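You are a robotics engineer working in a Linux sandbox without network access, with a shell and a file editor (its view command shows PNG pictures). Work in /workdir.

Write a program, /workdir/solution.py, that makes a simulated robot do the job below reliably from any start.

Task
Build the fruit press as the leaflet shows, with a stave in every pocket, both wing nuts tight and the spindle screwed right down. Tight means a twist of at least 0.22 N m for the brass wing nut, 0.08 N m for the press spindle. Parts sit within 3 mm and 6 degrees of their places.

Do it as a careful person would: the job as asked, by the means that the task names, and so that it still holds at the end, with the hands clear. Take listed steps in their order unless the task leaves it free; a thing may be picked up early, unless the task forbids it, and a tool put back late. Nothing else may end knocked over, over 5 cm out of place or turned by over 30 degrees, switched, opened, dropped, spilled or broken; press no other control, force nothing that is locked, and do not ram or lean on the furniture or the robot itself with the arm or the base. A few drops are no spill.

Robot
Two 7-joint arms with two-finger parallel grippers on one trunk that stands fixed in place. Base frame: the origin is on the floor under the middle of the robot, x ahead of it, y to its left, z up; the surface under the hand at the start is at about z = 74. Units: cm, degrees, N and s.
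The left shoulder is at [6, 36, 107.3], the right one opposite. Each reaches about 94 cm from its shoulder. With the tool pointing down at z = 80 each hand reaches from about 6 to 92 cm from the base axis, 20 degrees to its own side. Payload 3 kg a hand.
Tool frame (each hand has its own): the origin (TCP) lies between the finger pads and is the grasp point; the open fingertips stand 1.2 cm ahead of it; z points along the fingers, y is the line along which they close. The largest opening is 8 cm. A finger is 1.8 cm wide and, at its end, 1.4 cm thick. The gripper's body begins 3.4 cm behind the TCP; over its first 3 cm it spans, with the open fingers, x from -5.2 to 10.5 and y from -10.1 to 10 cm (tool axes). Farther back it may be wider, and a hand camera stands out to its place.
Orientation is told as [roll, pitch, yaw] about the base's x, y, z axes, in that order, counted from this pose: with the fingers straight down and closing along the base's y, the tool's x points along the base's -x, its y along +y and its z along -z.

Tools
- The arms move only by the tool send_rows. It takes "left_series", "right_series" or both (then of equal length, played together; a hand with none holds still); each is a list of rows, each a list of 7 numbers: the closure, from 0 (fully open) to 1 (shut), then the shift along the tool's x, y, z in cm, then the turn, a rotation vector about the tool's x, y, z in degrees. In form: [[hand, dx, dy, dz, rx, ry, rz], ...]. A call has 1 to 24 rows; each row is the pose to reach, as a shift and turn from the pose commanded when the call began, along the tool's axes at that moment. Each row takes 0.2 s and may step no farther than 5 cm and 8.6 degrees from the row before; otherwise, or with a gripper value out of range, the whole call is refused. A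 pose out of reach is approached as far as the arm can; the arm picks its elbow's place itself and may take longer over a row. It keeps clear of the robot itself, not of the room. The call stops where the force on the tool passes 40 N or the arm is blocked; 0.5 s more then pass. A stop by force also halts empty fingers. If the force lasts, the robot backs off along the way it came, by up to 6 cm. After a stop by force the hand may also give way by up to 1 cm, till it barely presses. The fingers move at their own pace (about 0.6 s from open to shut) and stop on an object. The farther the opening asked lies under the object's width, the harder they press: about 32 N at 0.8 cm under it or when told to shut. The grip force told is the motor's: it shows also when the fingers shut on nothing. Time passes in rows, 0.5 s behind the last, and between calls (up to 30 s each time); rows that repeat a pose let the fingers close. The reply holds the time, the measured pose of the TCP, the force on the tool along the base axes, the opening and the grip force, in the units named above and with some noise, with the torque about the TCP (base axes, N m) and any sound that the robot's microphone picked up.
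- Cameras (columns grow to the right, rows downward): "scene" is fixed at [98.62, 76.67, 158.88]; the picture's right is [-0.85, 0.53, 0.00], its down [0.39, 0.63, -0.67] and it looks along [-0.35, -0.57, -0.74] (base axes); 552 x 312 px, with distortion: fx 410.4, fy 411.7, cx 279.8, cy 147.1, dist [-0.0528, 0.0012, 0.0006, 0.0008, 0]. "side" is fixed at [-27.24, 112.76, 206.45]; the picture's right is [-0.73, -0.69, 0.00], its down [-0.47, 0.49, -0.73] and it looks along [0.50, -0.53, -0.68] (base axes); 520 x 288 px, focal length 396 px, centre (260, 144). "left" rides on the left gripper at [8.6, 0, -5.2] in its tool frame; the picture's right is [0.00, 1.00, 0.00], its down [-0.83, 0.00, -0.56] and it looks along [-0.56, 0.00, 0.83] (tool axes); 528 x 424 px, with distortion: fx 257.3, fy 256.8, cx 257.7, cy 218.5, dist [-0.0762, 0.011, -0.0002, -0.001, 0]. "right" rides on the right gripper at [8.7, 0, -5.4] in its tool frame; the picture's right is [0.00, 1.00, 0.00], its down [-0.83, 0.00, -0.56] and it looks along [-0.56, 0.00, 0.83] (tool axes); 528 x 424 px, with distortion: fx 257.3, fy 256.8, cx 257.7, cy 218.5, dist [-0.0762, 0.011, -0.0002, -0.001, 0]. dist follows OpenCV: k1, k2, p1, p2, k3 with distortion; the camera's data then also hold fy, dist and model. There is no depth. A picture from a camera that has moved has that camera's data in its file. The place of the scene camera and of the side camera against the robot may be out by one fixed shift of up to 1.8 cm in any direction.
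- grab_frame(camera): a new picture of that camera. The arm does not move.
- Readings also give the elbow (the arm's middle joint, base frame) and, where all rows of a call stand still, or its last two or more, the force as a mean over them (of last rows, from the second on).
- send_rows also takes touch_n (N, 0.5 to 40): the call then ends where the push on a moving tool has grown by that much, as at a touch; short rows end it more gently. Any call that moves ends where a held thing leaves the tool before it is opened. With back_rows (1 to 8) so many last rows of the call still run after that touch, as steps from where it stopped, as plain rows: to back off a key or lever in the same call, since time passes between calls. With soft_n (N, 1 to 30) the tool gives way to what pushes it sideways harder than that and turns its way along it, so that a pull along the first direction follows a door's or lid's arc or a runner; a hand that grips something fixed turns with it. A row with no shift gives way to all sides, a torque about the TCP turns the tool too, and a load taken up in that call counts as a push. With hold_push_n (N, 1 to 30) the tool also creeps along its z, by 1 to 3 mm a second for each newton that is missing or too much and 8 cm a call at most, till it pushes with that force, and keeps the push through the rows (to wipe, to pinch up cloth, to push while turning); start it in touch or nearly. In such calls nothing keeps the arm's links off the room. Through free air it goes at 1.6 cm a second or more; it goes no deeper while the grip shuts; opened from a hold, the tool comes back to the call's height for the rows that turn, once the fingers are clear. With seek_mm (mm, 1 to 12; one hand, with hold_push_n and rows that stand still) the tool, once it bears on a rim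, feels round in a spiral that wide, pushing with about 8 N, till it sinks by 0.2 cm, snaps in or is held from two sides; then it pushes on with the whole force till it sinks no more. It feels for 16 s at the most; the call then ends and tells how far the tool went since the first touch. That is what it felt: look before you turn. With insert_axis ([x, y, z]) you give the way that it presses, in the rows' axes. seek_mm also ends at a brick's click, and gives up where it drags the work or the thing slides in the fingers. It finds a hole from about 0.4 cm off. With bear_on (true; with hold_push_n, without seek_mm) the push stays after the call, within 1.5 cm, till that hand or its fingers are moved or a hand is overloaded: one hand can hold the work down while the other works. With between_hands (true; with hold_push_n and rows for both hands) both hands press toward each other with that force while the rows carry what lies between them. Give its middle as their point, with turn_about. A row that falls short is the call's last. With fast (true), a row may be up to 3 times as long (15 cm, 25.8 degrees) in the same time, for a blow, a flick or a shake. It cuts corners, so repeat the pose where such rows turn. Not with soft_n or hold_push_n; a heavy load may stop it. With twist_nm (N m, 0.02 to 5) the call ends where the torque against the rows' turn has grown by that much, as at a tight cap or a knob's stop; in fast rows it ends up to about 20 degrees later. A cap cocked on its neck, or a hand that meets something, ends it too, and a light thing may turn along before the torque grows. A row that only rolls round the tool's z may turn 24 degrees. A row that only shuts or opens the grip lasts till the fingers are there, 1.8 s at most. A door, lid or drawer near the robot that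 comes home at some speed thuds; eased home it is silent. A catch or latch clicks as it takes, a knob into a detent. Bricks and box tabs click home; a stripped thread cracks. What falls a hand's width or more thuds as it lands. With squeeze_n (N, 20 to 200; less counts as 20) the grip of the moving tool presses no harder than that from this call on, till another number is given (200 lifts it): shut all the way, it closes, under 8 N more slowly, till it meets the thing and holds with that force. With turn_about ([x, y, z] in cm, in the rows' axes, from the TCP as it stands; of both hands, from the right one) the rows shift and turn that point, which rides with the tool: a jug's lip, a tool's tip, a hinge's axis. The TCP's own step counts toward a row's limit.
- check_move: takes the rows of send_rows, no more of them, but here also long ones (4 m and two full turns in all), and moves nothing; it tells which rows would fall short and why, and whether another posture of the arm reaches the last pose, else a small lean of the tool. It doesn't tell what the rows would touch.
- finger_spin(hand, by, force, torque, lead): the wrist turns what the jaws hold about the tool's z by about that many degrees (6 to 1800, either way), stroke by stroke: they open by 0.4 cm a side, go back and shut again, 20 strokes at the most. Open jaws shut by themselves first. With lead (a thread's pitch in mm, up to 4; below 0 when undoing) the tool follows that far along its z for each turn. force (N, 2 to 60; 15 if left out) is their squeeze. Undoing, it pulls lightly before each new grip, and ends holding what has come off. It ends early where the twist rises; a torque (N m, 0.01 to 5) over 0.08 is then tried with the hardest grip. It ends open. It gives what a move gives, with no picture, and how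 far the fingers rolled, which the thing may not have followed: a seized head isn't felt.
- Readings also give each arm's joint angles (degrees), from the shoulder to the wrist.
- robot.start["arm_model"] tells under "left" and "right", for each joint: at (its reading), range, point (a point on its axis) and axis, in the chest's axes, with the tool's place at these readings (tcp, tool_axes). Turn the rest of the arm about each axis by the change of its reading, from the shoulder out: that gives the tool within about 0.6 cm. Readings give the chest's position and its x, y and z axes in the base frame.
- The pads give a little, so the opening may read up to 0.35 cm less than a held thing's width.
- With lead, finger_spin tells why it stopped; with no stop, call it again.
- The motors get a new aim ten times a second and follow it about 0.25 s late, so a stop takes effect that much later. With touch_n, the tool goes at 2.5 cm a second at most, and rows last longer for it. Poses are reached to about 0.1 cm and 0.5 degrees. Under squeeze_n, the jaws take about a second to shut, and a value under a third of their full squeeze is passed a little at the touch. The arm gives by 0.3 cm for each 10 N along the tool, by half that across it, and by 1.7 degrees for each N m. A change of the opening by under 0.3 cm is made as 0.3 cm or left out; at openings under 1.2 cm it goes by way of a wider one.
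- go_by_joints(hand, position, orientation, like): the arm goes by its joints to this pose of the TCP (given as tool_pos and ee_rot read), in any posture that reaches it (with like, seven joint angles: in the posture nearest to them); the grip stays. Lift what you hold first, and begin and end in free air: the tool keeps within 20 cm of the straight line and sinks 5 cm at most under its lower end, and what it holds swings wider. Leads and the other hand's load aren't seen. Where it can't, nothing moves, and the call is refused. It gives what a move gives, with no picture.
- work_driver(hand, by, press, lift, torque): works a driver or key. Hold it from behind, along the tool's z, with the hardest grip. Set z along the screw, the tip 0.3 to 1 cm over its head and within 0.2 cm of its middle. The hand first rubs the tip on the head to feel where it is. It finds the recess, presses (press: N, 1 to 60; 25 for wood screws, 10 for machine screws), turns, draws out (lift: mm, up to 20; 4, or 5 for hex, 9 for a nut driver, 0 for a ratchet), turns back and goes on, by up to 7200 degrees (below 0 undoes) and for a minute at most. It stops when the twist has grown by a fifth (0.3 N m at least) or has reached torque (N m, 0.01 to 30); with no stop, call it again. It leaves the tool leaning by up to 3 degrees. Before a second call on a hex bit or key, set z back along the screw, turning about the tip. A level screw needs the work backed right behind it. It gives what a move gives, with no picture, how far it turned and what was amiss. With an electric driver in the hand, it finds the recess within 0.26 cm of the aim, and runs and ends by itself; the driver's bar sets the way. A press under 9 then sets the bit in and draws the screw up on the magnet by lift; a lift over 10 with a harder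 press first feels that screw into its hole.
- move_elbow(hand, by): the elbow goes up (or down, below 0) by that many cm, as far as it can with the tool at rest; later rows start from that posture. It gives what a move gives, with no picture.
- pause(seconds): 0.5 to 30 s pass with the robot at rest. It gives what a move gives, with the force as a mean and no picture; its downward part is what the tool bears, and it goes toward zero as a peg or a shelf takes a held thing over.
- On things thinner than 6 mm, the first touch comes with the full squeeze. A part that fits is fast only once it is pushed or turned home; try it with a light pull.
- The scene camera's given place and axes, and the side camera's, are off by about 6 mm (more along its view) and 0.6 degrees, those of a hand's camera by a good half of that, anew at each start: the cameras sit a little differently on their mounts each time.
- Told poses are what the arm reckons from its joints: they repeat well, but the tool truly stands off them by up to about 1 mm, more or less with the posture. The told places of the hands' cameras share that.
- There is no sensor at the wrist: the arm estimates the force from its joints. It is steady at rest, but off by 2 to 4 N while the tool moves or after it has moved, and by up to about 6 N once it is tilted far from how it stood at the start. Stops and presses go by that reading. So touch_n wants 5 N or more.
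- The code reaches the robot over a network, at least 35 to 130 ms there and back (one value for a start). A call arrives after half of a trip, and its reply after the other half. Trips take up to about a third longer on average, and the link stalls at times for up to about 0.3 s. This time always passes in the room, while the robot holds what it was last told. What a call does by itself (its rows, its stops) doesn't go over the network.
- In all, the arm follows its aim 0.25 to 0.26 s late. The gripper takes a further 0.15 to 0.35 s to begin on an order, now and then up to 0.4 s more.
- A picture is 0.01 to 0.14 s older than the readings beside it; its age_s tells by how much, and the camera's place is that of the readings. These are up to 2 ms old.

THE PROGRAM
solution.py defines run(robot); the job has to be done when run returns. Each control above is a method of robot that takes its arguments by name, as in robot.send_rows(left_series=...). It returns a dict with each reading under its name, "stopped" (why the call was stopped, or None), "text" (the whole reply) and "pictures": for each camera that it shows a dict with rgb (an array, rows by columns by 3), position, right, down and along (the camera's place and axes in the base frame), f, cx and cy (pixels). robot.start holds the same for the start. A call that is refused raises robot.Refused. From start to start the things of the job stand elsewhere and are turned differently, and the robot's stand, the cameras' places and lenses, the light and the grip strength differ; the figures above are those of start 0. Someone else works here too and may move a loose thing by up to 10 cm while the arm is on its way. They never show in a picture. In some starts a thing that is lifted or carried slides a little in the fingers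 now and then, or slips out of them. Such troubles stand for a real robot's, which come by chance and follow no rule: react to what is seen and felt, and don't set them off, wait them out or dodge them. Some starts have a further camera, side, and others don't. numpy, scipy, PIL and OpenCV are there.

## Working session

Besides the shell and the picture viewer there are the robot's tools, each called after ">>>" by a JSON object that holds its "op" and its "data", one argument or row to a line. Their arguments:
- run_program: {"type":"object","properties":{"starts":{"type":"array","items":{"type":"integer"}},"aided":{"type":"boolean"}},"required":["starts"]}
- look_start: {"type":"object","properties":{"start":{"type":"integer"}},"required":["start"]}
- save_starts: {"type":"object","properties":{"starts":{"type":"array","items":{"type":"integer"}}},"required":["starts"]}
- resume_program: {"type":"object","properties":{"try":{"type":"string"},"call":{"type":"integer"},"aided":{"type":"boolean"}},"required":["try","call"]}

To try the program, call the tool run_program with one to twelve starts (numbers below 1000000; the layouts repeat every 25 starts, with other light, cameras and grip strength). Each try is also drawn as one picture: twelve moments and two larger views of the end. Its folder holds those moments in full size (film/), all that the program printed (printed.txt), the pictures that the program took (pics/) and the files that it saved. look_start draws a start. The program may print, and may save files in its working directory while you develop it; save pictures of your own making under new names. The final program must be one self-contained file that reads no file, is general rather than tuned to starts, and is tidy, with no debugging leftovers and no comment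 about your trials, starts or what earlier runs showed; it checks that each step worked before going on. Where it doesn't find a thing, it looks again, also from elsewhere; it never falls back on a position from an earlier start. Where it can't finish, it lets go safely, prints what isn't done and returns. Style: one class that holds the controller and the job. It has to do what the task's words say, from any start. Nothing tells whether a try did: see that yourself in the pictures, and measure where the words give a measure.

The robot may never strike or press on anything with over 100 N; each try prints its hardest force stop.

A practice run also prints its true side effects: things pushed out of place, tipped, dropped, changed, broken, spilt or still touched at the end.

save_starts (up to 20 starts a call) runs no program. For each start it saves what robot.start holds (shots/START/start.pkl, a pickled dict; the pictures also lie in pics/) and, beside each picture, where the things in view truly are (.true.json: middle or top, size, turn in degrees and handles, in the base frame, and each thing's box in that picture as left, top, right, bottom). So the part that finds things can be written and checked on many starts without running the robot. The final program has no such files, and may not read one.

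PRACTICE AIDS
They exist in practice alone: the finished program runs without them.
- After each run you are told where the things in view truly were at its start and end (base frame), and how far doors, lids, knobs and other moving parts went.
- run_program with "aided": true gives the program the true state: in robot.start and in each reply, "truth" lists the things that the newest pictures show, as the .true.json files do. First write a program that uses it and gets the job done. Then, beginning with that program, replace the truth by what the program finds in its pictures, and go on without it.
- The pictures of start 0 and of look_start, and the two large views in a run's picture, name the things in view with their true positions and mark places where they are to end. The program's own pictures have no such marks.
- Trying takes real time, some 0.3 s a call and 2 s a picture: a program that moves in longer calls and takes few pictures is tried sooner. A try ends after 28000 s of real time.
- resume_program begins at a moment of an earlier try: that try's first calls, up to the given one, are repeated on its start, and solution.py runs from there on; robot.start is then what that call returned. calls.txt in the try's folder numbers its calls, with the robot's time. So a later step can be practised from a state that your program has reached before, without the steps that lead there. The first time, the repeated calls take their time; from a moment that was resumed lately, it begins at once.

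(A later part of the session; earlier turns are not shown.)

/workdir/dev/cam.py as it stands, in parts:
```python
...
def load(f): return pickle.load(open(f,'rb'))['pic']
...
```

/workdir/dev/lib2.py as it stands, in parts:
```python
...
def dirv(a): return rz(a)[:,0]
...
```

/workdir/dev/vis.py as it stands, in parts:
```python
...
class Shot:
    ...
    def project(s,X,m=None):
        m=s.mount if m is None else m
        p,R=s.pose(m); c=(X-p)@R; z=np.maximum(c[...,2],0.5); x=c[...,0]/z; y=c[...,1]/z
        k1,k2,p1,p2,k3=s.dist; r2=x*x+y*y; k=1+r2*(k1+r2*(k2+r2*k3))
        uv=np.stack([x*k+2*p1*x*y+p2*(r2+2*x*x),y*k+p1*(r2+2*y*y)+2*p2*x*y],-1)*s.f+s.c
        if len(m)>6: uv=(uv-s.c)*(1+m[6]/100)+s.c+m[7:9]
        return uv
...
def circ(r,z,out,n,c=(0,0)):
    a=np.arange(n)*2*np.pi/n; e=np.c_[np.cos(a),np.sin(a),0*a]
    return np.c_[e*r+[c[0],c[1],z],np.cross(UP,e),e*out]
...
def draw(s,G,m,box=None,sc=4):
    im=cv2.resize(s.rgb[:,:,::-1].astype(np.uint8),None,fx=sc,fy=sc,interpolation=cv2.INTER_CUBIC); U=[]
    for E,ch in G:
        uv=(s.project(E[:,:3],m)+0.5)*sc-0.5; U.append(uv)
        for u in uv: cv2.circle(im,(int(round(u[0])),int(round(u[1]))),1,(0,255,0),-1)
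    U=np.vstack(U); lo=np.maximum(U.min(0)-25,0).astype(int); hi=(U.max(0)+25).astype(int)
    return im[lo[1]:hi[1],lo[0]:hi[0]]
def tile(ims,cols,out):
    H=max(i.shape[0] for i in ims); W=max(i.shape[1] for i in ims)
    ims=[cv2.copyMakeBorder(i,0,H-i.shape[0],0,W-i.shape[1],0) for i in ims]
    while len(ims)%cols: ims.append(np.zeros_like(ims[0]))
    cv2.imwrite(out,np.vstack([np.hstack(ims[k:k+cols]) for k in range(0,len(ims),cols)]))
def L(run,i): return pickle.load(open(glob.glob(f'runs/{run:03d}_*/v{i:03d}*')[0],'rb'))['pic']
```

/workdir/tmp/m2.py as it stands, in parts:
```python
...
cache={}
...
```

View /workdir/tmp/a.png

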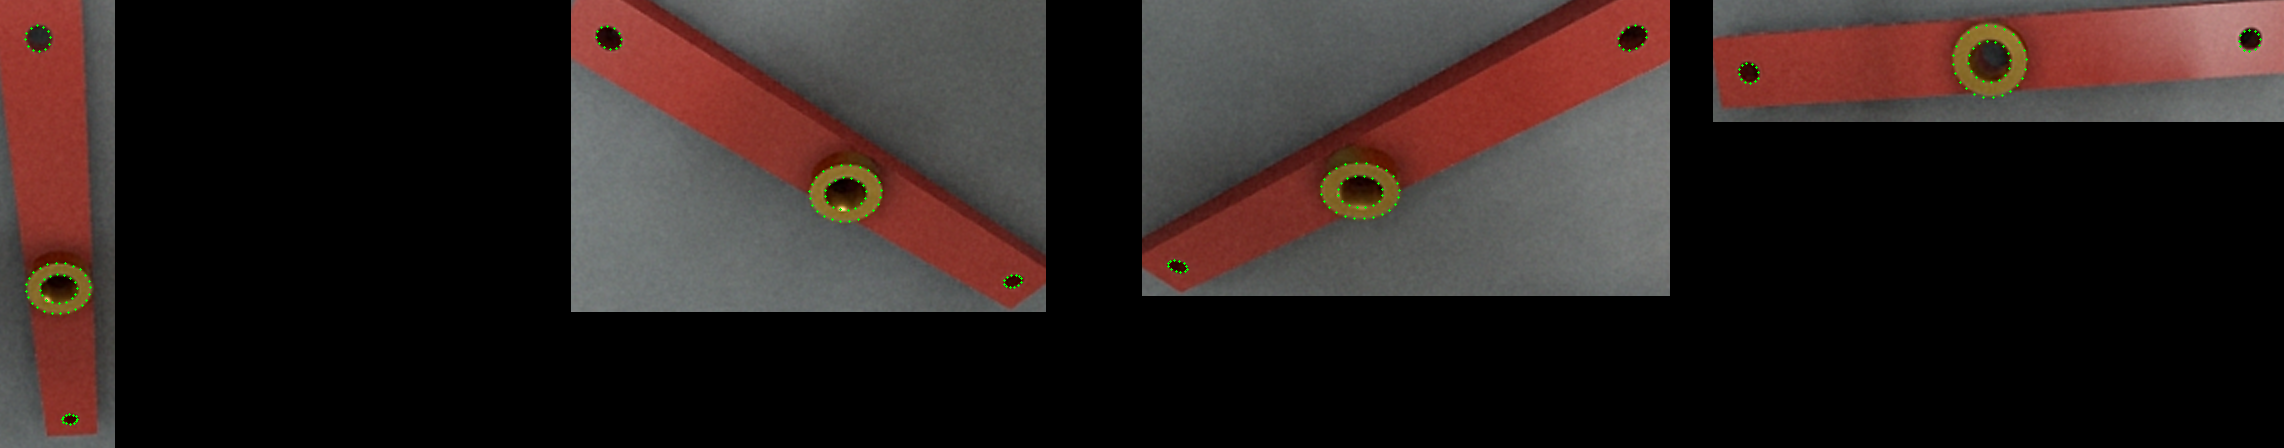

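View /workdir/tmp/b.png

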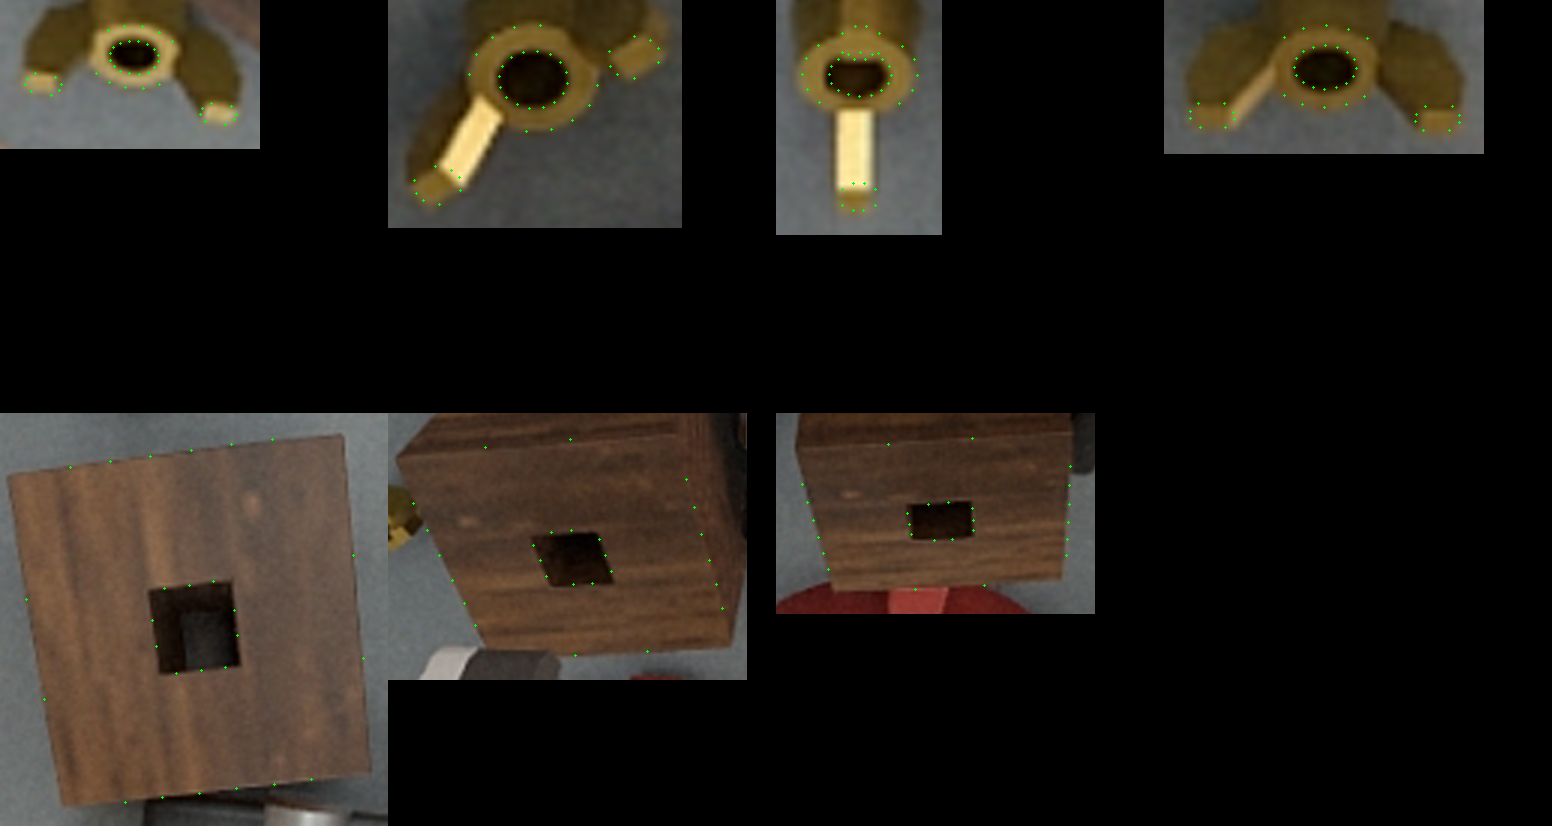

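```bash
cd /workdir; cat > tmp/g4.py <<'E'
import sys; sys.path.insert(0,'dev')
exec(open('dev/vis.py').read()); exec(open('dev/lib2.py').read())
mr=np.array([0.007,-0.155,0.159,0.096,0.023,-0.263]); ml=np.array([-0.26,-0.364,-0.92,-0.172,0.252,-0.127])
ims=[]
for s in [Shot(L(9,i),mr) for i in (1,3,4,5,6)]+[Shot(L(5,i),ml) for i in (7,9,12,15,16,17)]:
  for k in (1,-1):
    c=np.array([67.775,13.4,0])+k*11*dirv(6.95)
    G=[(np.vstack([circ(.9,86.9,1,16,c[:2]),circ(.4,89.4,1,8,c[:2])]),'R')]
    uv=s.project(G[0][0][:,:3])
    if uv.min()>0 and uv[:,0].max()<527 and uv[:,1].max()<400: ims.append(draw(s,G,s.mount,sc=5))
tile(ims,6,'tmp/a.png')
E
python3 tmp/g4.py
```

```text
(no output)
```

View /workdir/tmp/a.png

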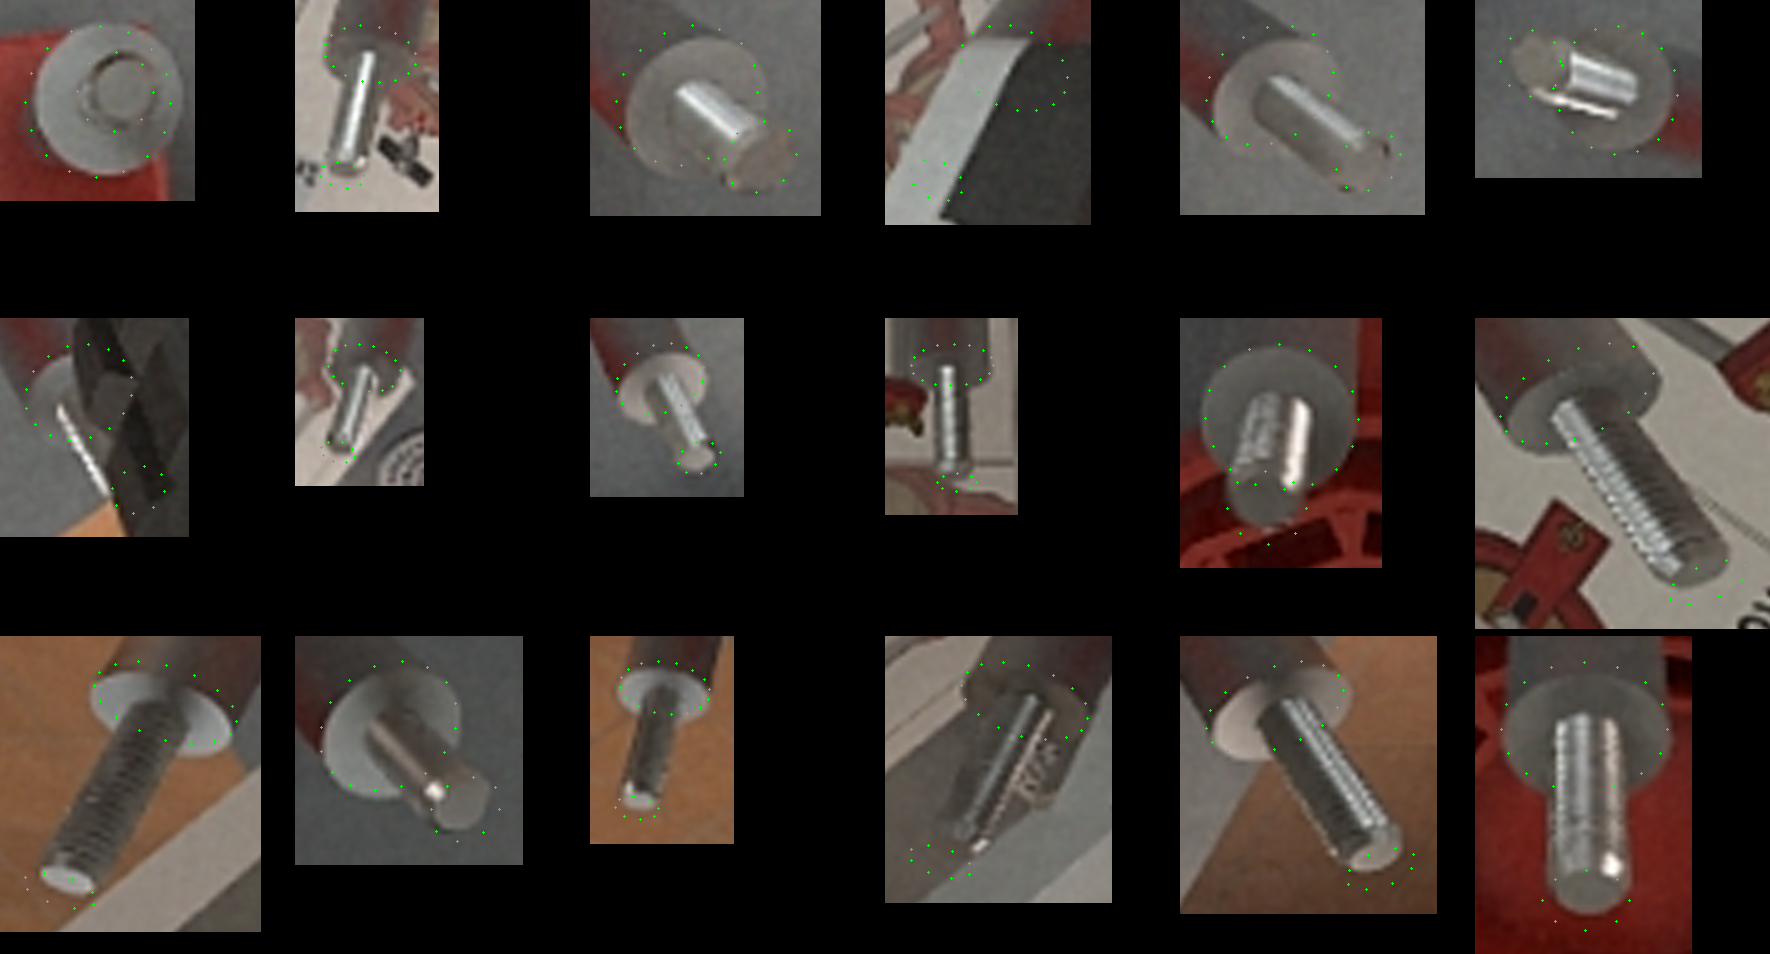

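```bash
cd /workdir
cat > tmp/g5.py <<'E'
import sys; sys.path.insert(0,'dev')
exec(open('dev/vis.py').read()); exec(open('dev/lib2.py').read())
mr=np.array([0.007,-0.155,0.159,0.096,0.023,-0.263]); ml=np.array([-0.26,-0.364,-0.92,-0.172,0.252,-0.127])
def rect(s,c,z,half,res,yaw=0):
    n=int(2*half/res); g=(np.arange(n)-n/2)*res
    X=np.array([c[0],c[1],z-.15])+g[None,:,None]*dirv(yaw)-g[:,None,None]*dirv(yaw+90)
    uv=s.project(X).astype(np.float32); im=cv2.remap(s.rgb[:,:,::-1].astype(np.uint8),uv[...,0],uv[...,1],cv2.INTER_CUBIC)
    for k in range(-int(half),int(half)+1):
        for j in range(-int(half),int(half)+1): cv2.circle(im,(int(n/2+k/res),int(n/2+j/res)),1+(k%5==0 and j%5==0),(0,255,0),-1)
    return im
ims=[rect(Shot(L(9,i),mr),(67.775,13.4),76.6,13.5,0.05,6.95) for i in (1,5)]+[rect(Shot(L(9,21),mr),(83.375,-39.147),75.5,13.5,0.05,4.08)]
ims+=[rect(Shot(L(4,i),ml),(54.85,41.15),76.2,13.5,0.05,93.7) for i in (22,23)]+[rect(Shot(L(9,15),mr),(72.5,-11.6),75.7,9,0.0333,85)]
tile(ims,3,'tmp/a.png')
E
python3 tmp/g5.py
```

```text
(no output)
```

View /workdir/tmp/a.png

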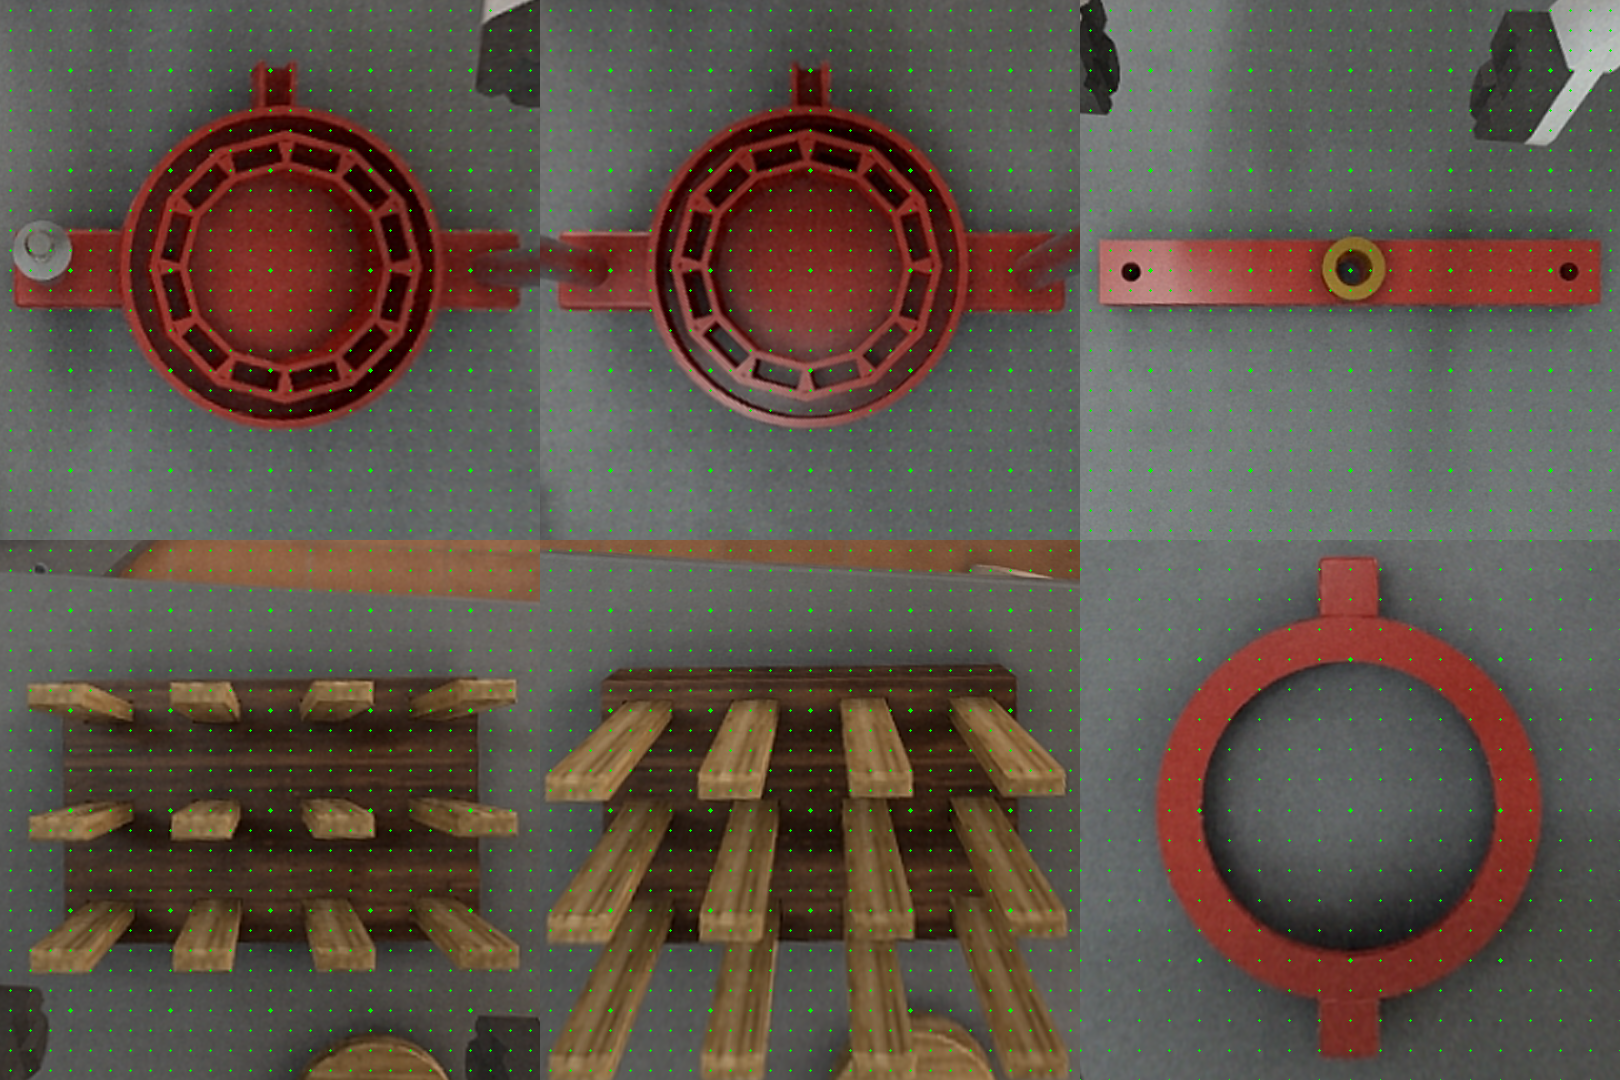

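```bash
mkdir -p /workdir/src; cd /workdir
cat > src/1_geometry.py <<'E'
"""Builds the fruit press: pan, drain plate, twelve staves, hoop, pressure plate, beam, wing nuts, spindle.

Lengths are in cm and angles in degrees. A pose is a 4 x 4 matrix. A part's frame has its origin
in the middle of its underside and z up, as it sits in the finished press.
"""
import math
from types import SimpleNamespace

import cv2
import numpy as np
from scipy.ndimage import gaussian_filter1d, median_filter
from scipy.spatial import cKDTree
from scipy.spatial.transform import Rotation

TABLE = 74.0
UP = np.array([0.0, 0.0, 1.0])
TOOL_DOWN = np.diag([-1.0, 1.0, -1.0])


# ---------------------------------------------------------------- poses

def rotation(vector):
    return Rotation.from_rotvec(vector, degrees=True).as_matrix()


def rotvec(matrix):
    return Rotation.from_matrix(matrix[:3, :3]).as_rotvec(degrees=True)


def frame(position=(0, 0, 0), axes=None):
    pose = np.eye(4)
    pose[:3, 3] = position
    if axes is not None:
        pose[:3, :3] = axes
    return pose


def upright(x=0.0, y=0.0, z=0.0, yaw=0.0):
    return frame((x, y, z), rotation(UP * yaw))


def tool_at(position, yaw, pitch=0.0):
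    """Tool pose; the pitch leans it about the closing line, and above 0 it raises the camera."""
    return frame(position, rotation(UP * yaw) @ rotation((0, pitch, 0)) @ TOOL_DOWN)


def raised(pose, height):
    return frame(UP * height) @ pose


def inverse(pose):
    return frame(-pose[:3, 3] @ pose[:3, :3], pose[:3, :3].T)


def transform(pose, points):
    return np.asarray(points, float) @ pose[:3, :3].T + pose[:3, 3]


def nudged(pose, step, axes=np.eye(3)):
    """The pose shifted by step[:3] and turned about its own origin by step[3:6], along the given axes."""
    return frame(pose[:3, 3] + axes @ step[:3], rotation(axes @ step[3:6]) @ pose[:3, :3])


def between(start, end, share):
    return nudged(start, share * np.r_[end[:3, 3] - start[:3, 3], rotvec(end @ inverse(start))])


def heading(angle):
    return np.array([math.cos(math.radians(angle)), math.sin(math.radians(angle)), 0.0])


def bearing(vector):
    return math.degrees(math.atan2(vector[1], vector[0]))


def yaw_of(pose):
    return bearing(pose[:3, 1]) - 90


def lean_of(pose):
    return math.degrees(math.acos(min(1.0, abs(pose[2, 2]))))


def wrapped(angle, period=360):
    return (angle + period / 2) % period - period / 2


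def apart(pose, other):
    return float(np.linalg.norm(pose[:2, 3] - other[:2, 3]))

E
cat > src/2_shapes.py <<'E'

# ---------------------------------------------------------------- the parts

POST, POST_SHOULDER, POST_TIP = 11.0, 13.2, 15.4
PAN_FLOOR, PAN_RIM, POCKET_RADIUS = 3.0, 4.6, 5.25
STAVE, RACK_FLOOR, RACK_TOP = 9.0, 0.5, 2.3
DRAIN_TOP, PLATE_TOP, HOOP_TOP, BEAM_TOP, BUSH_TOP = 2.6, 5.4, 1.7, 1.5, 2.5
NUT_TOP, BLOCK_TOP, HUB_BOTTOM, SPINDLE_TOP, HUB_RADIUS = 1.25, 4.87, 4.25, 7.15, 1.15
POCKETS = [upright(*POCKET_RADIUS * heading(15 + 30 * k)[:2], PAN_FLOOR, 105 + 30 * k) for k in range(12)]
SLOTS = [upright(5.4 * (i - 1.5), 5.0 * (j - 1), RACK_FLOOR) for j in range(3) for i in range(4)]
SPINDLE_LYING = frame((0, SPINDLE_TOP - 0.65, HUB_RADIUS), rotation((90, 0, 0)))


# An edge is a row of nine numbers: a point, its tangent, and the normal along which the colour fades.

def line(start, end, normal, count, trim=0.2):
    start, end = np.array(start, float), np.array(end, float)
    points = start + np.linspace(trim, 1 - trim, count)[:, None] * (end - start)
    return np.c_[points, np.tile((end - start) / np.linalg.norm(end - start), (count, 1)), np.tile(normal, (count, 1))]


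def circle(radius, z, sign, count, x=0.0):
    outward = np.array([heading(360 * (k + 0.5) / count) for k in range(count)])
    return np.c_[outward * radius + (x, 0, z), np.cross(UP, outward), outward * sign]


def rectangle(dx, dy, z, sign, count_x, count_y, x=0.0):
    sides = [line((x - dx, s * dy, z), (x + dx, s * dy, z), (0, s * sign, 0), count_x, 0.6 / count_x) for s in (1, -1)]
    ends = [line((x + s * dx, -dy, z), (x + s * dx, dy, z), (s * sign, 0, 0), count_y, 0.6 / count_y) for s in (1, -1)]
    return np.vstack(sides + ends)


def placed(pose, edges):
    return np.c_[transform(pose, edges[:, :3]), edges[:, 3:6] @ pose[:3, :3].T, edges[:, 6:] @ pose[:3, :3].T]


def box_outline(low, high, eye, spacing=0.45):
    """The silhouette of a box as it is seen from the eye."""
    bounds, axes, edges = np.array([low, high], float), np.eye(3), []
    for along, a, b in ((0, 1, 2), (1, 2, 0), (2, 0, 1)):
        for i, j in ((0, 0), (0, 1), (1, 0), (1, 1)):
            if (eye[a] - bounds[i, a]) * (2 * i - 1) * (eye[b] - bounds[j, b]) * (2 * j - 1) < 0:
                ends = bounds.copy()
                ends[:, a], ends[:, b] = bounds[i, a], bounds[j, b]
                count = max(2, round((high[along] - low[along]) / spacing))
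                edges.append(line(*ends, axes[a] * (2 * i - 1) + axes[b] * (2 * j - 1), count, 0.6 / count))
    return np.vstack(edges)


def flanks(radius, bottom, top, eye, count):
    """The two straight sides of an upright cylinder as it is seen from the eye."""
    spread = math.degrees(math.acos(min(1.0, radius / max(np.linalg.norm(eye[:2]), 1e-6))))
    sides = [heading(bearing(eye) + s * spread) for s in (1, -1)]
    return np.vstack([line(radius * n + UP * bottom, radius * n + UP * top, n, count, 0.1) for n in sides])


def facing(edges, eye, sign=1):
    return edges[sign * ((eye - edges[:, :3]) * edges[:, 6:]).sum(1) > 0]


def pan_edges():
    pocket = np.vstack([rectangle(1.12, 0.47, PAN_RIM - PAN_FLOOR, -1, 4, 2)]
                       + [line((-1.1, y, PAN_RIM - PAN_FLOOR), (1.1, y, PAN_RIM - PAN_FLOOR), (0, y, 0), 3) for y in (0.81, -0.86)])
    return np.vstack([placed(pose, pocket) for pose in POCKETS] + [circle(7.18, PAN_RIM - 0.41, -1, 48)])


PAN_EDGES = pan_edges()


def edges_of(kind, eye):
    """The edges that a part shows to an eye in its own frame, with the colour channel that shows each set."""
    if kind == "pan":
        return [(PAN_EDGES, "R")]
    if kind == "drain":
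        return [(circle(4.35, 0.4, 1, 48), "any"), (facing(circle(1.75, DRAIN_TOP, 1, 32), eye), "grey")]
    if kind == "plate":
        return [(circle(4.55, 1.35, 1, 60), "yellow")]
    if kind == "hoop":
        outer = circle(6.4, HOOP_TOP, 1, 60)
        lugs = np.vstack([rectangle(0.95, 0.97, HOOP_TOP, 1, 4, 3, x) for x in (7.35, -7.35)])
        return [(np.vstack([outer[abs(outer[:, 1]) > 1.3], circle(4.85, HOOP_TOP, -1, 48), lugs[abs(lugs[:, 0]) > 6.6]]), "red")]
    if kind == "beam":
        top = rectangle(12.5, 1.6, BEAM_TOP, 1, 36, 5)
        return [(top[abs(top[:, 0]) > 2.5], "red"),
                (np.vstack([circle(0.46, BEAM_TOP, -1, 8, x) for x in (POST, -POST)]), "R"),
                (np.vstack([circle(1.5, BUSH_TOP, 1, 28), circle(0.86, BUSH_TOP, -1, 16)]), "G")]
    if kind == "nut":
        rim = circle(0.75, NUT_TOP, 1, 20)
        wings = [line((s * 0.8, y, NUT_TOP + 0.15), (s * 1.65, y, NUT_TOP + 1.05), (0, y, 0), 4, 0.05)
                 for s in (1, -1) for y in (0.22, -0.22)]
        return [(circle(0.4, NUT_TOP, -1, 14), "R"), (np.vstack([rim[abs(rim[:, 1]) > 0.4]] + wings), "yellow")]
    if kind == "block":
        return [(rectangle(0.8, 0.8, BLOCK_TOP, -1, 5, 5), "R"), (rectangle(3.2, 3.2, BLOCK_TOP, 1, 8, 8), "any")]
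    if kind == "stave":
        return [(box_outline((-1.1, -0.45, 0), (1.1, 0.45, STAVE), eye), "yellow")]
    if kind == "spindle":
        handle = box_outline((-3.9, -0.6, SPINDLE_TOP - 1.25), (3.9, 0.6, SPINDLE_TOP - 0.05), eye)
        body = [flanks(HUB_RADIUS, HUB_BOTTOM, SPINDLE_TOP - 1.4, eye, 4), flanks(0.55, 0.2, 2.0, eye, 5),
                flanks(0.62, 2.0, HUB_BOTTOM - 0.3, eye, 4)]
        return [(handle[abs(handle[:, 0]) > 1.5], "dark"), (np.vstack(body), "any")]
    raise KeyError(kind)


def pattern_of(kind, x, y):
    """A part from above as layers: height over the table, colour class, where that is and where it is not."""
    r, ax, ay = np.hypot(x, y), abs(x), abs(y)
    if kind == "pan":
        arms, spout = (ax > 8) & (ax < 12.5) & (ay < 1.6), (ax < 0.9) & (y > 7.8) & (y < 9.8)
        return [(4.2, "red", r < 7.3, (r > 8.6) & (r < 10) & (ay > 3) & (ax > 2)),
                (2.6, "red", arms, (ax > 9.5) & (ax < 12.5) & (ay > 2.6) & (ay < 4)),
                (3.8, "red", spout, spout[::-1, ::-1])]
    if kind == "hoop":
        lugs = (ax > 6.8) & (ax < 8.2) & (ay < 0.9)
        return [(1.4, "red", (r > 4.9) & (r < 6.3), (r < 3.8) | (r > 7.3) & (r < 8.3) & (ay > 2)),
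                (1.4, "red", lugs, (ax > 7.2) & (ax < 8.4) & (ay > 1.7) & (ay < 3))]
    if kind == "beam":
        return [(1.3, "red", (ax > 2) & (ax < 12.3) & (ay < 1.4), (ax < 15) & (ay < 3.6) & ((ax > 13.3) | (ay > 2.5))),
                (2.5, "yellow", (r > 0.9) & (r < 1.5), (r > 2.3) & (r < 3.3))]
    if kind == "plate":
        return [(1.3, "yellow", (r > 2) & (r < 4.4), (r > 5.4) & (r < 6.4))]
    if kind == "drain":
        return [(0.4, "steel", (r > 1.8) & (r < 4.3), (r > 5) & (r < 6.2))]
    if kind == "nut":
        return [(1.5, "yellow", (r < 0.8) | (ax < 1.7) & (ay < 0.3), (r < 3.4) & ((r > 2.5) | (ay > 1.4)))]
    if kind == "block":
        square = np.maximum(ax, ay)
        return [(BLOCK_TOP, "warm", (square > 1.2) & (square < 3.1), (square > 4.6) & (square < 5.6)),
                (BLOCK_TOP, "hole", square < 0.7, (square > 1.2) & (square < 2.4))]
    if kind == "rack":
        tops = (abs(wrapped(x - 2.7, 5.4)) < 1.1) & (abs(wrapped(y, 5.0)) < 0.45) & (ax < 10) & (ay < 7)
        return [(RACK_TOP, "warm", (ax < 10.2) & (ay < 6.4), (ax < 12.6) & (ay < 8.8) & ((ax > 11.2) | (ay > 7.4))),
                (RACK_FLOOR + STAVE, "yellow", tops, (ax < 13) & (ay < 9) & ~tops)]
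    handle = (ax > 1.4) & (ax < 3.8) & (ay < 0.55)
    if kind == "lying spindle":
        return [(1.4, "black", handle, (ax < 0.9) & (y > -0.5) & (y < 2) | (ax > 1.9) & (ax < 3.8) & (y > 1.4) & (y < 2.6)),
                (1.4, "steel", (ax < 0.9) & (y > -0.5) & (y < 2) | (ax < 0.5) & (y > 2) & (y < 6.3),
                 (ax > 1.8) & (ax < 3) & (y > -0.5) & (y < 6.3))]
    if kind == "standing spindle":
        return [(SPINDLE_TOP, "black", handle, (r < 1) | (ax < 3.8) & (ay > 1.5) & (ay < 2.5)),
                (SPINDLE_TOP, "steel", r < 1.1, (r > 1.7) & (r < 2.7))]
    raise KeyError(kind)


SYMMETRY = {"pan": 360, "hoop": 180, "beam": 180, "plate": 0, "drain": 0, "nut": 180, "block": 90, "rack": 180,
            "lying spindle": 360, "standing spindle": 180}

E
cat > src/3_vision.py <<'E'

# ---------------------------------------------------------------- pictures

CAMERA = np.array([8.6, 0.0, -5.2])
CAMERA_AXIS = np.array([-0.56, 0.0, 0.83])
CELL = 0.25


def finger_boxes(gap):
    """The fingers in the tool frame, as pairs of corners; the one at -y is the mirror image."""
    return [((-0.9, gap / 2, -1.2), (0.9, gap / 2 + 1.5, 1.2)), ((-1.1, gap / 2, -3.4), (1.1, gap / 2 + 2.9, -1.2))]


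def make_view(picture, lens, tool, gap):
    """A hand camera's picture; the lens holds what has been learnt about that camera."""
    u, _, vt = np.linalg.svd(np.array([picture["right"], picture["down"], picture["along"]], float).T)
    view = SimpleNamespace(rgb=picture["rgb"].astype(np.float32), lens=lens, tool=tool, cache={},
                           told=frame(picture["position"], u @ vt),
                           focal=np.array([picture["f"], picture.get("fy", picture["f"])]),
                           centre=np.array([picture["cx"], picture["cy"]]),
                           distortion=np.array(picture.get("dist", np.zeros(5)), float))
    view.open = np.ones(view.rgb.shape[:2], np.uint8)
    view.open[:3] = view.open[-28:] = view.open[:, :3] = view.open[:, -3:] = 0
    for low, high in finger_boxes(gap):
        for side in (1, -1):
            corners = [(x, side * y, z) for x in (low[0], high[0]) for y in (low[1], high[1]) for z in (low[2], high[2])]
            hull = cv2.convexHull(project(view, transform(tool, corners)).astype(np.int32))
            cv2.fillConvexPoly(view.open, hull, 0)
            cv2.polylines(view.open, [hull], True, 0, 7)
    return view


def camera_pose(view, mount=None):
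    mount = view.lens.mount if mount is None else mount
    return view.told @ frame(mount[:3], rotation(mount[3:6]))


def project(view, points, mount=None):
    camera = camera_pose(view, mount)
    local = (points - camera[:3, 3]) @ camera[:3, :3]
    x, y = np.moveaxis(np.clip(local[..., :2] / np.maximum(local[..., 2:], 0.5), -2, 2), -1, 0)
    k1, k2, p1, p2, k3 = view.distortion
    r2 = x * x + y * y
    radial = 1 + r2 * (k1 + r2 * (k2 + r2 * k3))
    bent = np.stack([x * radial + 2 * p1 * x * y + p2 * (r2 + 2 * x * x),
                     y * radial + 2 * p2 * x * y + p1 * (r2 + 2 * y * y)], -1)
    return bent * view.focal + view.centre


def sample(image, pixels, method=cv2.INTER_LINEAR):
    pixels = pixels.astype(np.float32)
    return cv2.remap(image, pixels[..., 0], pixels[..., 1], method, borderMode=cv2.BORDER_REPLICATE)


def in_sight(view, pixels):
    return sample(view.open, np.atleast_2d(pixels)[None] if pixels.ndim < 3 else pixels, cv2.INTER_NEAREST).reshape(pixels.shape[:-1]) > 0


def channel(view, name):
    """A picture's brightness in one colour, for finding edges."""
    if name not in view.cache:
        weights = {"R": (1, 0, 0), "G": (0, 1, 0), "red": (1, -0.5, -0.5), "not red": (-1, 0.5, 0.5),
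                   "yellow": (0.3, 0.7, -1), "grey": (0.4, 0.3, 0.3), "any": (0.4, 0.3, 0.3), "dark": (-0.4, -0.3, -0.3)}
        view.cache[name] = view.rgb @ np.float32(weights[name])
    return view.cache[name]


def hues(view):
    logs = np.log(cv2.GaussianBlur(view.rgb, (0, 0), 0.6) + 8)
    return np.dstack([logs[..., 0] - logs[..., 1], logs[..., 1] - logs[..., 2]]), logs.mean(2)


def colour_class(view, name):
    """How much each pixel belongs to a class of colours, from 0 to 1."""
    if "classes" not in view.cache:
        def ramp(value, width):
            return np.clip(value / width, 0, 1).astype(np.float32)
        hue, light = hues(view)
        a, b = np.moveaxis(hue - view.lens.table_hue, -1, 0)
        around = median_filter(cv2.resize(light, None, fx=0.125, fy=0.125, interpolation=cv2.INTER_AREA), 11)
        contrast = light - cv2.resize(around, light.shape[::-1])
        red, plain = ramp(a - b - 0.12, 0.25), 1 - ramp(abs(a + b) - 0.22, 0.15)
        view.cache["classes"] = {
            "red": red, "yellow": ramp(b - 0.22, 0.2) * ramp(b - a, 0.12), "warm": ramp(a + b - 0.22, 0.2) * (1 - red),
            "steel": ramp(contrast - 0.02, 0.2) * plain, "black": ramp(-contrast - 0.2, 0.4) * plain,
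            "hole": ramp(cv2.GaussianBlur(light, (0, 0), 6) - light - 0.1, 0.4)}
    return view.cache["classes"][name]


def plan_view(views, xs, ys, height, name):
    """One class of colours on a level plane, merged from all pictures that show it."""
    points = np.stack([*np.meshgrid(xs, ys, indexing="ij"), np.full((len(xs), len(ys)), TABLE + height)], -1)
    total, weights = 0, 1e-12
    for view in views:
        pixels = project(view, points)
        weight = in_sight(view, pixels) / ((points - view.told[:3, 3]) ** 2).sum(-1) ** 2
        total, weights = total + weight * sample(colour_class(view, name), pixels), weights + weight
    return (total / weights).astype(np.float32)


def detect(views, kind, region, count=1, spacing=3.0, yaws=None):
    """The best matches (score, pose) of a part on the table within the region (x0, x1, y0, y1)."""
    size = {"pan": 13.5, "beam": 15.5, "rack": 16, "hoop": 9}.get(kind, 7)
    xs, ys = (np.arange(low - size, high + size, CELL) for low, high in (region[:2], region[2:]))
    half = round(size / CELL)
    u, v = np.meshgrid(*[np.arange(-half, half + 1) * CELL] * 2, indexing="ij")
    planes = [plan_view(views, xs, ys, height, name) for height, name, _, _ in pattern_of(kind, u, v)]
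    best, best_yaw = -np.inf, 0
    for yaw in np.arange(0, max(SYMMETRY[kind], 1), 4 if size > 10 else 7.5) if yaws is None else yaws:
        c, s = heading(yaw)[:2]
        layers = pattern_of(kind, c * u + s * v, c * v - s * u)
        score = sum(cv2.matchTemplate(plane, (inside / inside.sum() - outside / outside.sum()).astype(np.float32), cv2.TM_CCORR)
                    for plane, (_, _, inside, outside) in zip(planes, layers)) / len(layers)
        best_yaw, best = np.where(score > best, yaw, best_yaw), np.maximum(best, score)
    xs, ys, matches = xs[half:-half], ys[half:-half], []
    for _ in range(count):
        i, j = np.unravel_index(best.argmax(), best.shape)
        matches.append((float(best[i, j]), upright(xs[i], ys[j], TABLE, best_yaw[i, j])))
        best[np.hypot(xs[:, None] - xs[i], ys - ys[j]) < spacing] = -np.inf
    return matches


def find_edges(view, edges, name, reach, mount):
    """Looks along each edge's normal for the nearest strong step: its pixel, the normal, whether there is one."""
    pixels = project(view, edges[:, :3], mount)
    along = project(view, edges[:, :3] + 0.02 * edges[:, 3:6], mount) - pixels
    along /= np.linalg.norm(along, axis=1)[:, None] + 1e-9
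    normal = np.c_[-along[:, 1], along[:, 0]]
    normal *= np.where(((project(view, edges[:, :3] + 0.02 * edges[:, 6:], mount) - pixels) * normal).sum(1) < 0, -1, 1)[:, None]
    steps = np.arange(-reach - 2, reach + 2.01, 0.25)
    track = pixels[:, None] + steps[:, None] * normal[:, None]
    profile = sum(sample(channel(view, name), track + k * along[:, None], cv2.INTER_CUBIC) for k in (-1, 0, 1)) / 3
    slope = -4 * gaussian_filter1d(profile, 2.0, axis=1, order=1)
    if name == "any":
        slope = abs(slope)
    peak = (slope >= np.roll(slope, 1, 1)) & (slope >= np.roll(slope, -1, 1)) & (abs(steps) <= reach)
    row, at = np.arange(len(edges)), np.where(peak, slope * np.exp(-0.5 * (steps / reach) ** 2), -1).argmax(1).clip(1, len(steps) - 2)
    before, top, after = slope[row, at - 1], slope[row, at], slope[row, at + 1]
    offset = steps[at] + 0.125 * (before - after) / np.minimum(before - 2 * top + after, -1e-6)
    return pixels + offset[:, None] * normal, normal, peak[row, at] & (top > 2.0)


def fit(views, shape, pose, spread, reaches=(4, 3, 2, 1.5), axes=np.eye(3), hidden=None, mount_spread=None):
    """Fits a pose to the edges in the views; returns it, the share of its edges that were found, and the mount.

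    shape(eye) gives the edges, spread how far each of the six freedoms (along the axes) is likely to be off,
    hidden(points, eye) which points are covered. With mount_spread the camera's mount is fitted as well.
    """
    sigma = np.r_[spread, [] if mount_spread is None else mount_spread]
    free = np.flatnonzero(sigma)
    state = np.r_[np.zeros(6), [] if mount_spread is None else views[0].lens.mount]

    def mount_of(values):
        return None if mount_spread is None else values[6:]

    def misses(values):
        moved = nudged(pose, values, axes)
        return np.concatenate([((project(view, transform(moved, points), mount_of(values)) - pixels) * normals).sum(1)
                               for view, points, pixels, normals in found])

    for reach in reaches:
        now, found, expected = nudged(pose, state, axes), [], 0
        for view in views:
            eye = camera_pose(view, mount_of(state))[:3, 3]
            for local, name in shape(transform(inverse(now), eye)):
                edges = placed(now, local)
                shown = in_sight(view, project(view, edges[:, :3], mount_of(state)))
                if hidden is not None:
                    shown &= ~hidden(edges[:, :3], eye)
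                if shown.any():
                    pixels, normals, good = find_edges(view, edges[shown], name, reach, mount_of(state))
                    found.append((view, local[shown][good, :3], pixels[good], normals[good]))
                    expected += shown.sum()
        if expected < 8:
            return pose, 0.0, mount_of(state)
        for _ in range(3):
            miss = misses(state)
            slopes = np.stack([(misses(state + 1e-4 * np.eye(len(state))[k]) - miss) / 1e-4 for k in free], 1)
            weight, stiffness = 1 / (1 + (4 * miss / reach) ** 2), (0.35 / sigma[free]) ** 2
            state[free] -= np.linalg.solve(slopes.T @ (slopes * weight[:, None]) + np.diag(stiffness),
                                           slopes.T @ (miss * weight) + stiffness * state[free])
    return nudged(pose, state, axes), float((abs(misses(state)) < 0.6 * reaches[-1]).sum() / expected), mount_of(state)

E
cat > dev/off.py <<'E'
# offline helpers
import glob,pickle,json,sys,time
for _f in sorted(glob.glob('/workdir/src/[0-9]*.py')): exec(compile(open(_f).read(),_f,'exec'))
np.set_printoptions(precision=3,suppress=True,linewidth=170)
def toolof(r,h): return frame(r[h+'_tool_pos'],Rotation.from_euler('xyz',r[h+'_ee_rot'],degrees=True).as_matrix()@TOOL_DOWN)
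def lenses(): return {h:SimpleNamespace(mount=np.zeros(6),table_hue=np.zeros(2)) for h in ('left','right')}
def loadv(f,ls=None):
    f=sorted(glob.glob(f))[0]; d=pickle.load(open(f,'rb')); h='left' if '_left' in f else 'right'
    if ls is None:
        l=SimpleNamespace(mount=d['mount'],table_hue=d['hue'])
    else: l=ls[h]
    v=make_view(d['pic'],l,toolof(d['read'],h),d['read'][h+'_finger_gap']); v.hand=h; v.d=d; return v
def tile(ims,cols,out):
    H=max(i.shape[0] for i in ims); W=max(i.shape[1] for i in ims)
    ims=[cv2.copyMakeBorder(i,0,H-i.shape[0],0,W-i.shape[1],0) for i in ims]
    while len(ims)%cols: ims.append(np.zeros_like(ims[0]))
    cv2.imwrite(out,np.vstack([np.hstack(ims[k:k+cols]) for k in range(0,len(ims),cols)]))
def draw(v,shape,pose,sc=3,pad=25,hidden=None):
    im=cv2.resize(v.rgb[:,:,::-1].astype(np.uint8),None,fx=sc,fy=sc,interpolation=cv2.INTER_CUBIC); U=[]; eye=camera_pose(v)[:3,3]
    for E,ch in shape(transform(inverse(pose),eye)):
        P=transform(pose,E[:,:3]); px=project(v,P); ok=in_sight(v,px)
        if hidden: ok&=~hidden(P,eye)
        uv=(px+0.5)*sc-0.5; U.append(uv[ok])
        for u,o in zip(uv,ok): cv2.circle(im,(int(round(u[0])),int(round(u[1]))),1,(0,255,0) if o else (255,0,0),-1)
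    U=np.vstack(U)
    if not len(U): return im[:50,:50]
    lo=np.maximum(U.min(0)-pad,0).astype(int); hi=(U.max(0)+pad).astype(int)
    return im[lo[1]:hi[1],lo[0]:hi[0]]
def xyz(p): return np.r_[p[:3,3],yaw_of(p),lean_of(p)].round(2)
E
cat > tmp/d1.py <<'E'
exec(open('dev/off.py').read())
res={}
for i in map(int,sys.argv[1:]):
    ls=lenses(); vs=[loadv(f,ls) for f in sorted(glob.glob(f'runs/00[67]_start{i}/v*.pkl'))]
    for h in ls:
        hs=[]
        for v in vs:
            if v.hand!=h: continue
            P=np.array([(x,y,74) for x in range(60,85) for y in range(-55,55,2)],float); px=project(v,P); ok=in_sight(v,px)
            hs.append(sample(hues(v)[0],px[ok][None])[0])
        ls[h].table_hue=np.median(np.vstack(hs),0)
    t=time.time(); out=f'{i:2d} '; res[i]={}
    for k in SYMMETRY:
        m=detect(vs,k,(35,102,-70,65),count=4 if k=='nut' else 2,spacing=3 if k=='nut' else 7); res[i][k]=m
        out+=f"{k[:5]} "+'/'.join(f'{s*100:.0f}' for s,_ in m)+' '
    print(out,round(time.time()-t,1),flush=True)
    pickle.dump(res[i],open(f'tmp/det{i}.pkl','wb'))
E
(python3 tmp/d1.py 1 2 3 4 5 6 7 8 9 10 11 12 > tmp/o1 2>&1 & python3 tmp/d1.py 13 14 15 16 17 18 19 20 21 22 23 24 > tmp/o2 2>&1; wait); cat tmp/o1 tmp/o2
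```

```text
 1 pan 87/53 hoop 94/43 beam 98/30 plate 65/17 drain 59/22 nut 80/78/70/69 block 84/49 rack 62/31 lying 60/44 stand 36/33  3.4
 2 pan 93/53 hoop 95/41 beam 97/25 plate 58/23 drain 55/39 nut 88/79/77/74 block 85/56 rack 60/33 lying 53/50 stand 43/38  3.1
 3 pan 89/52 hoop 97/43 beam 96/25 plate 62/19 drain 60/45 nut 87/85/78/70 block 89/47 rack 55/38 lying 48/44 stand 52/38  3.0
 4 pan 79/52 hoop 95/49 beam 88/27 plate 63/19 drain 60/53 nut 71/69/67/65 block 74/45 rack 53/39 lying 48/45 stand 42/40  2.9
 5 pan 85/52 hoop 96/46 beam 99/25 plate 57/22 drain 54/34 nut 83/81/79/78 block 83/47 rack 61/31 lying 63/43 stand 48/36  3.0
 6 pan 75/54 hoop 86/40 beam 95/28 plate 57/24 drain 55/28 nut 90/76/71/71 block 65/54 rack 54/33 lying 50/44 stand 72/38  2.9
 7 pan 88/53 hoop 96/43 beam 98/28 plate 67/20 drain 59/38 nut 83/82/80/78 block 91/49 rack 63/32 lying 55/50 stand 45/43  2.8
 8 pan 87/53 hoop 99/50 beam 98/34 plate 51/17 drain 56/46 nut 91/74/73/64 block 93/46 rack 52/32 lying 69/46 stand 36/36  3.0
 9 pan 80/54 hoop 99/42 beam 93/28 plate 58/19 drain 58/44 nut 72/70/66/58 block 84/46 rack 56/38 lying 46/44 stand 45/44  2.8
10 pan 78/57 hoop 97/51 beam 98/27 plate 54/20 drain 59/35 nut 85/80/72/66 block 89/54 rack 59/32 lying 46/43 stand 38/34  3.0
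11 pan 83/52 hoop 95/39 beam 94/28 plate 57/20 drain 61/27 nut 76/66/63/59 block 71/54 rack 57/31 lying 60/36 stand 35/33  2.9
12 pan 94/53 hoop 91/45 beam 94/29 plate 53/23 drain 62/43 nut 79/73/71/71 block 88/58 rack 61/30 lying 60/44 stand 41/33  3.0
13 pan 84/54 hoop 95/40 beam 95/28 plate 58/19 drain 51/43 nut 85/78/72/66 block 87/50 rack 61/32 lying 48/46 stand 39/39  3.2
14 pan 77/55 hoop 97/52 beam 98/31 plate 57/19 drain 65/48 nut 84/79/77/69 block 91/53 rack 57/31 lying 74/45 stand 39/31  3.1
15 pan 82/58 hoop 94/51 beam 99/28 plate 55/17 drain 58/37 nut 81/77/69/64 block 85/48 rack 56/32 lying 52/43 stand 44/40  3.1
16 pan 92/57 hoop 96/55 beam 97/29 plate 53/27 drain 58/50 nut 81/77/67/57 block 97/42 rack 56/32 lying 47/47 stand 53/38  3.1
17 pan 80/53 hoop 98/45 beam 95/33 plate 62/17 drain 47/47 nut 90/80/71/69 block 84/44 rack 57/33 lying 68/50 stand 38/34  3.1
18 pan 94/54 hoop 97/56 beam 97/28 plate 52/19 drain 58/38 nut 87/80/78/51 block 94/44 rack 57/32 lying 68/45 stand 40/35  2.8
19 pan 84/53 hoop 97/39 beam 89/27 plate 58/21 drain 61/39 nut 74/70/70/69 block 88/46 rack 55/32 lying 69/45 stand 39/39  2.8
20 pan 85/53 hoop 93/46 beam 98/29 plate 53/23 drain 56/25 nut 78/74/72/72 block 88/44 rack 55/29 lying 58/44 stand 42/37  3.0
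21 pan 88/54 hoop 94/55 beam 98/31 plate 50/19 drain 55/50 nut 82/80/76/47 block 95/44 rack 53/32 lying 46/45 stand 41/36  2.9
22 pan 85/51 hoop 94/40 beam 98/25 plate 55/27 drain 55/36 nut 78/75/73/73 block 87/44 rack 60/31 lying 62/51 stand 47/36  2.9
23 pan 88/56 hoop 97/56 beam 98/28 plate 53/18 drain 64/39 nut 83/79/69/68 block 85/40 rack 53/38 lying 59/48 stand 48/34  2.8
24 pan 80/55 hoop 88/46 beam 95/29 plate 59/24 drain 56/42 nut 81/70/65/65 block 84/55 rack 50/32 lying 65/45 stand 35/34  2.9
```

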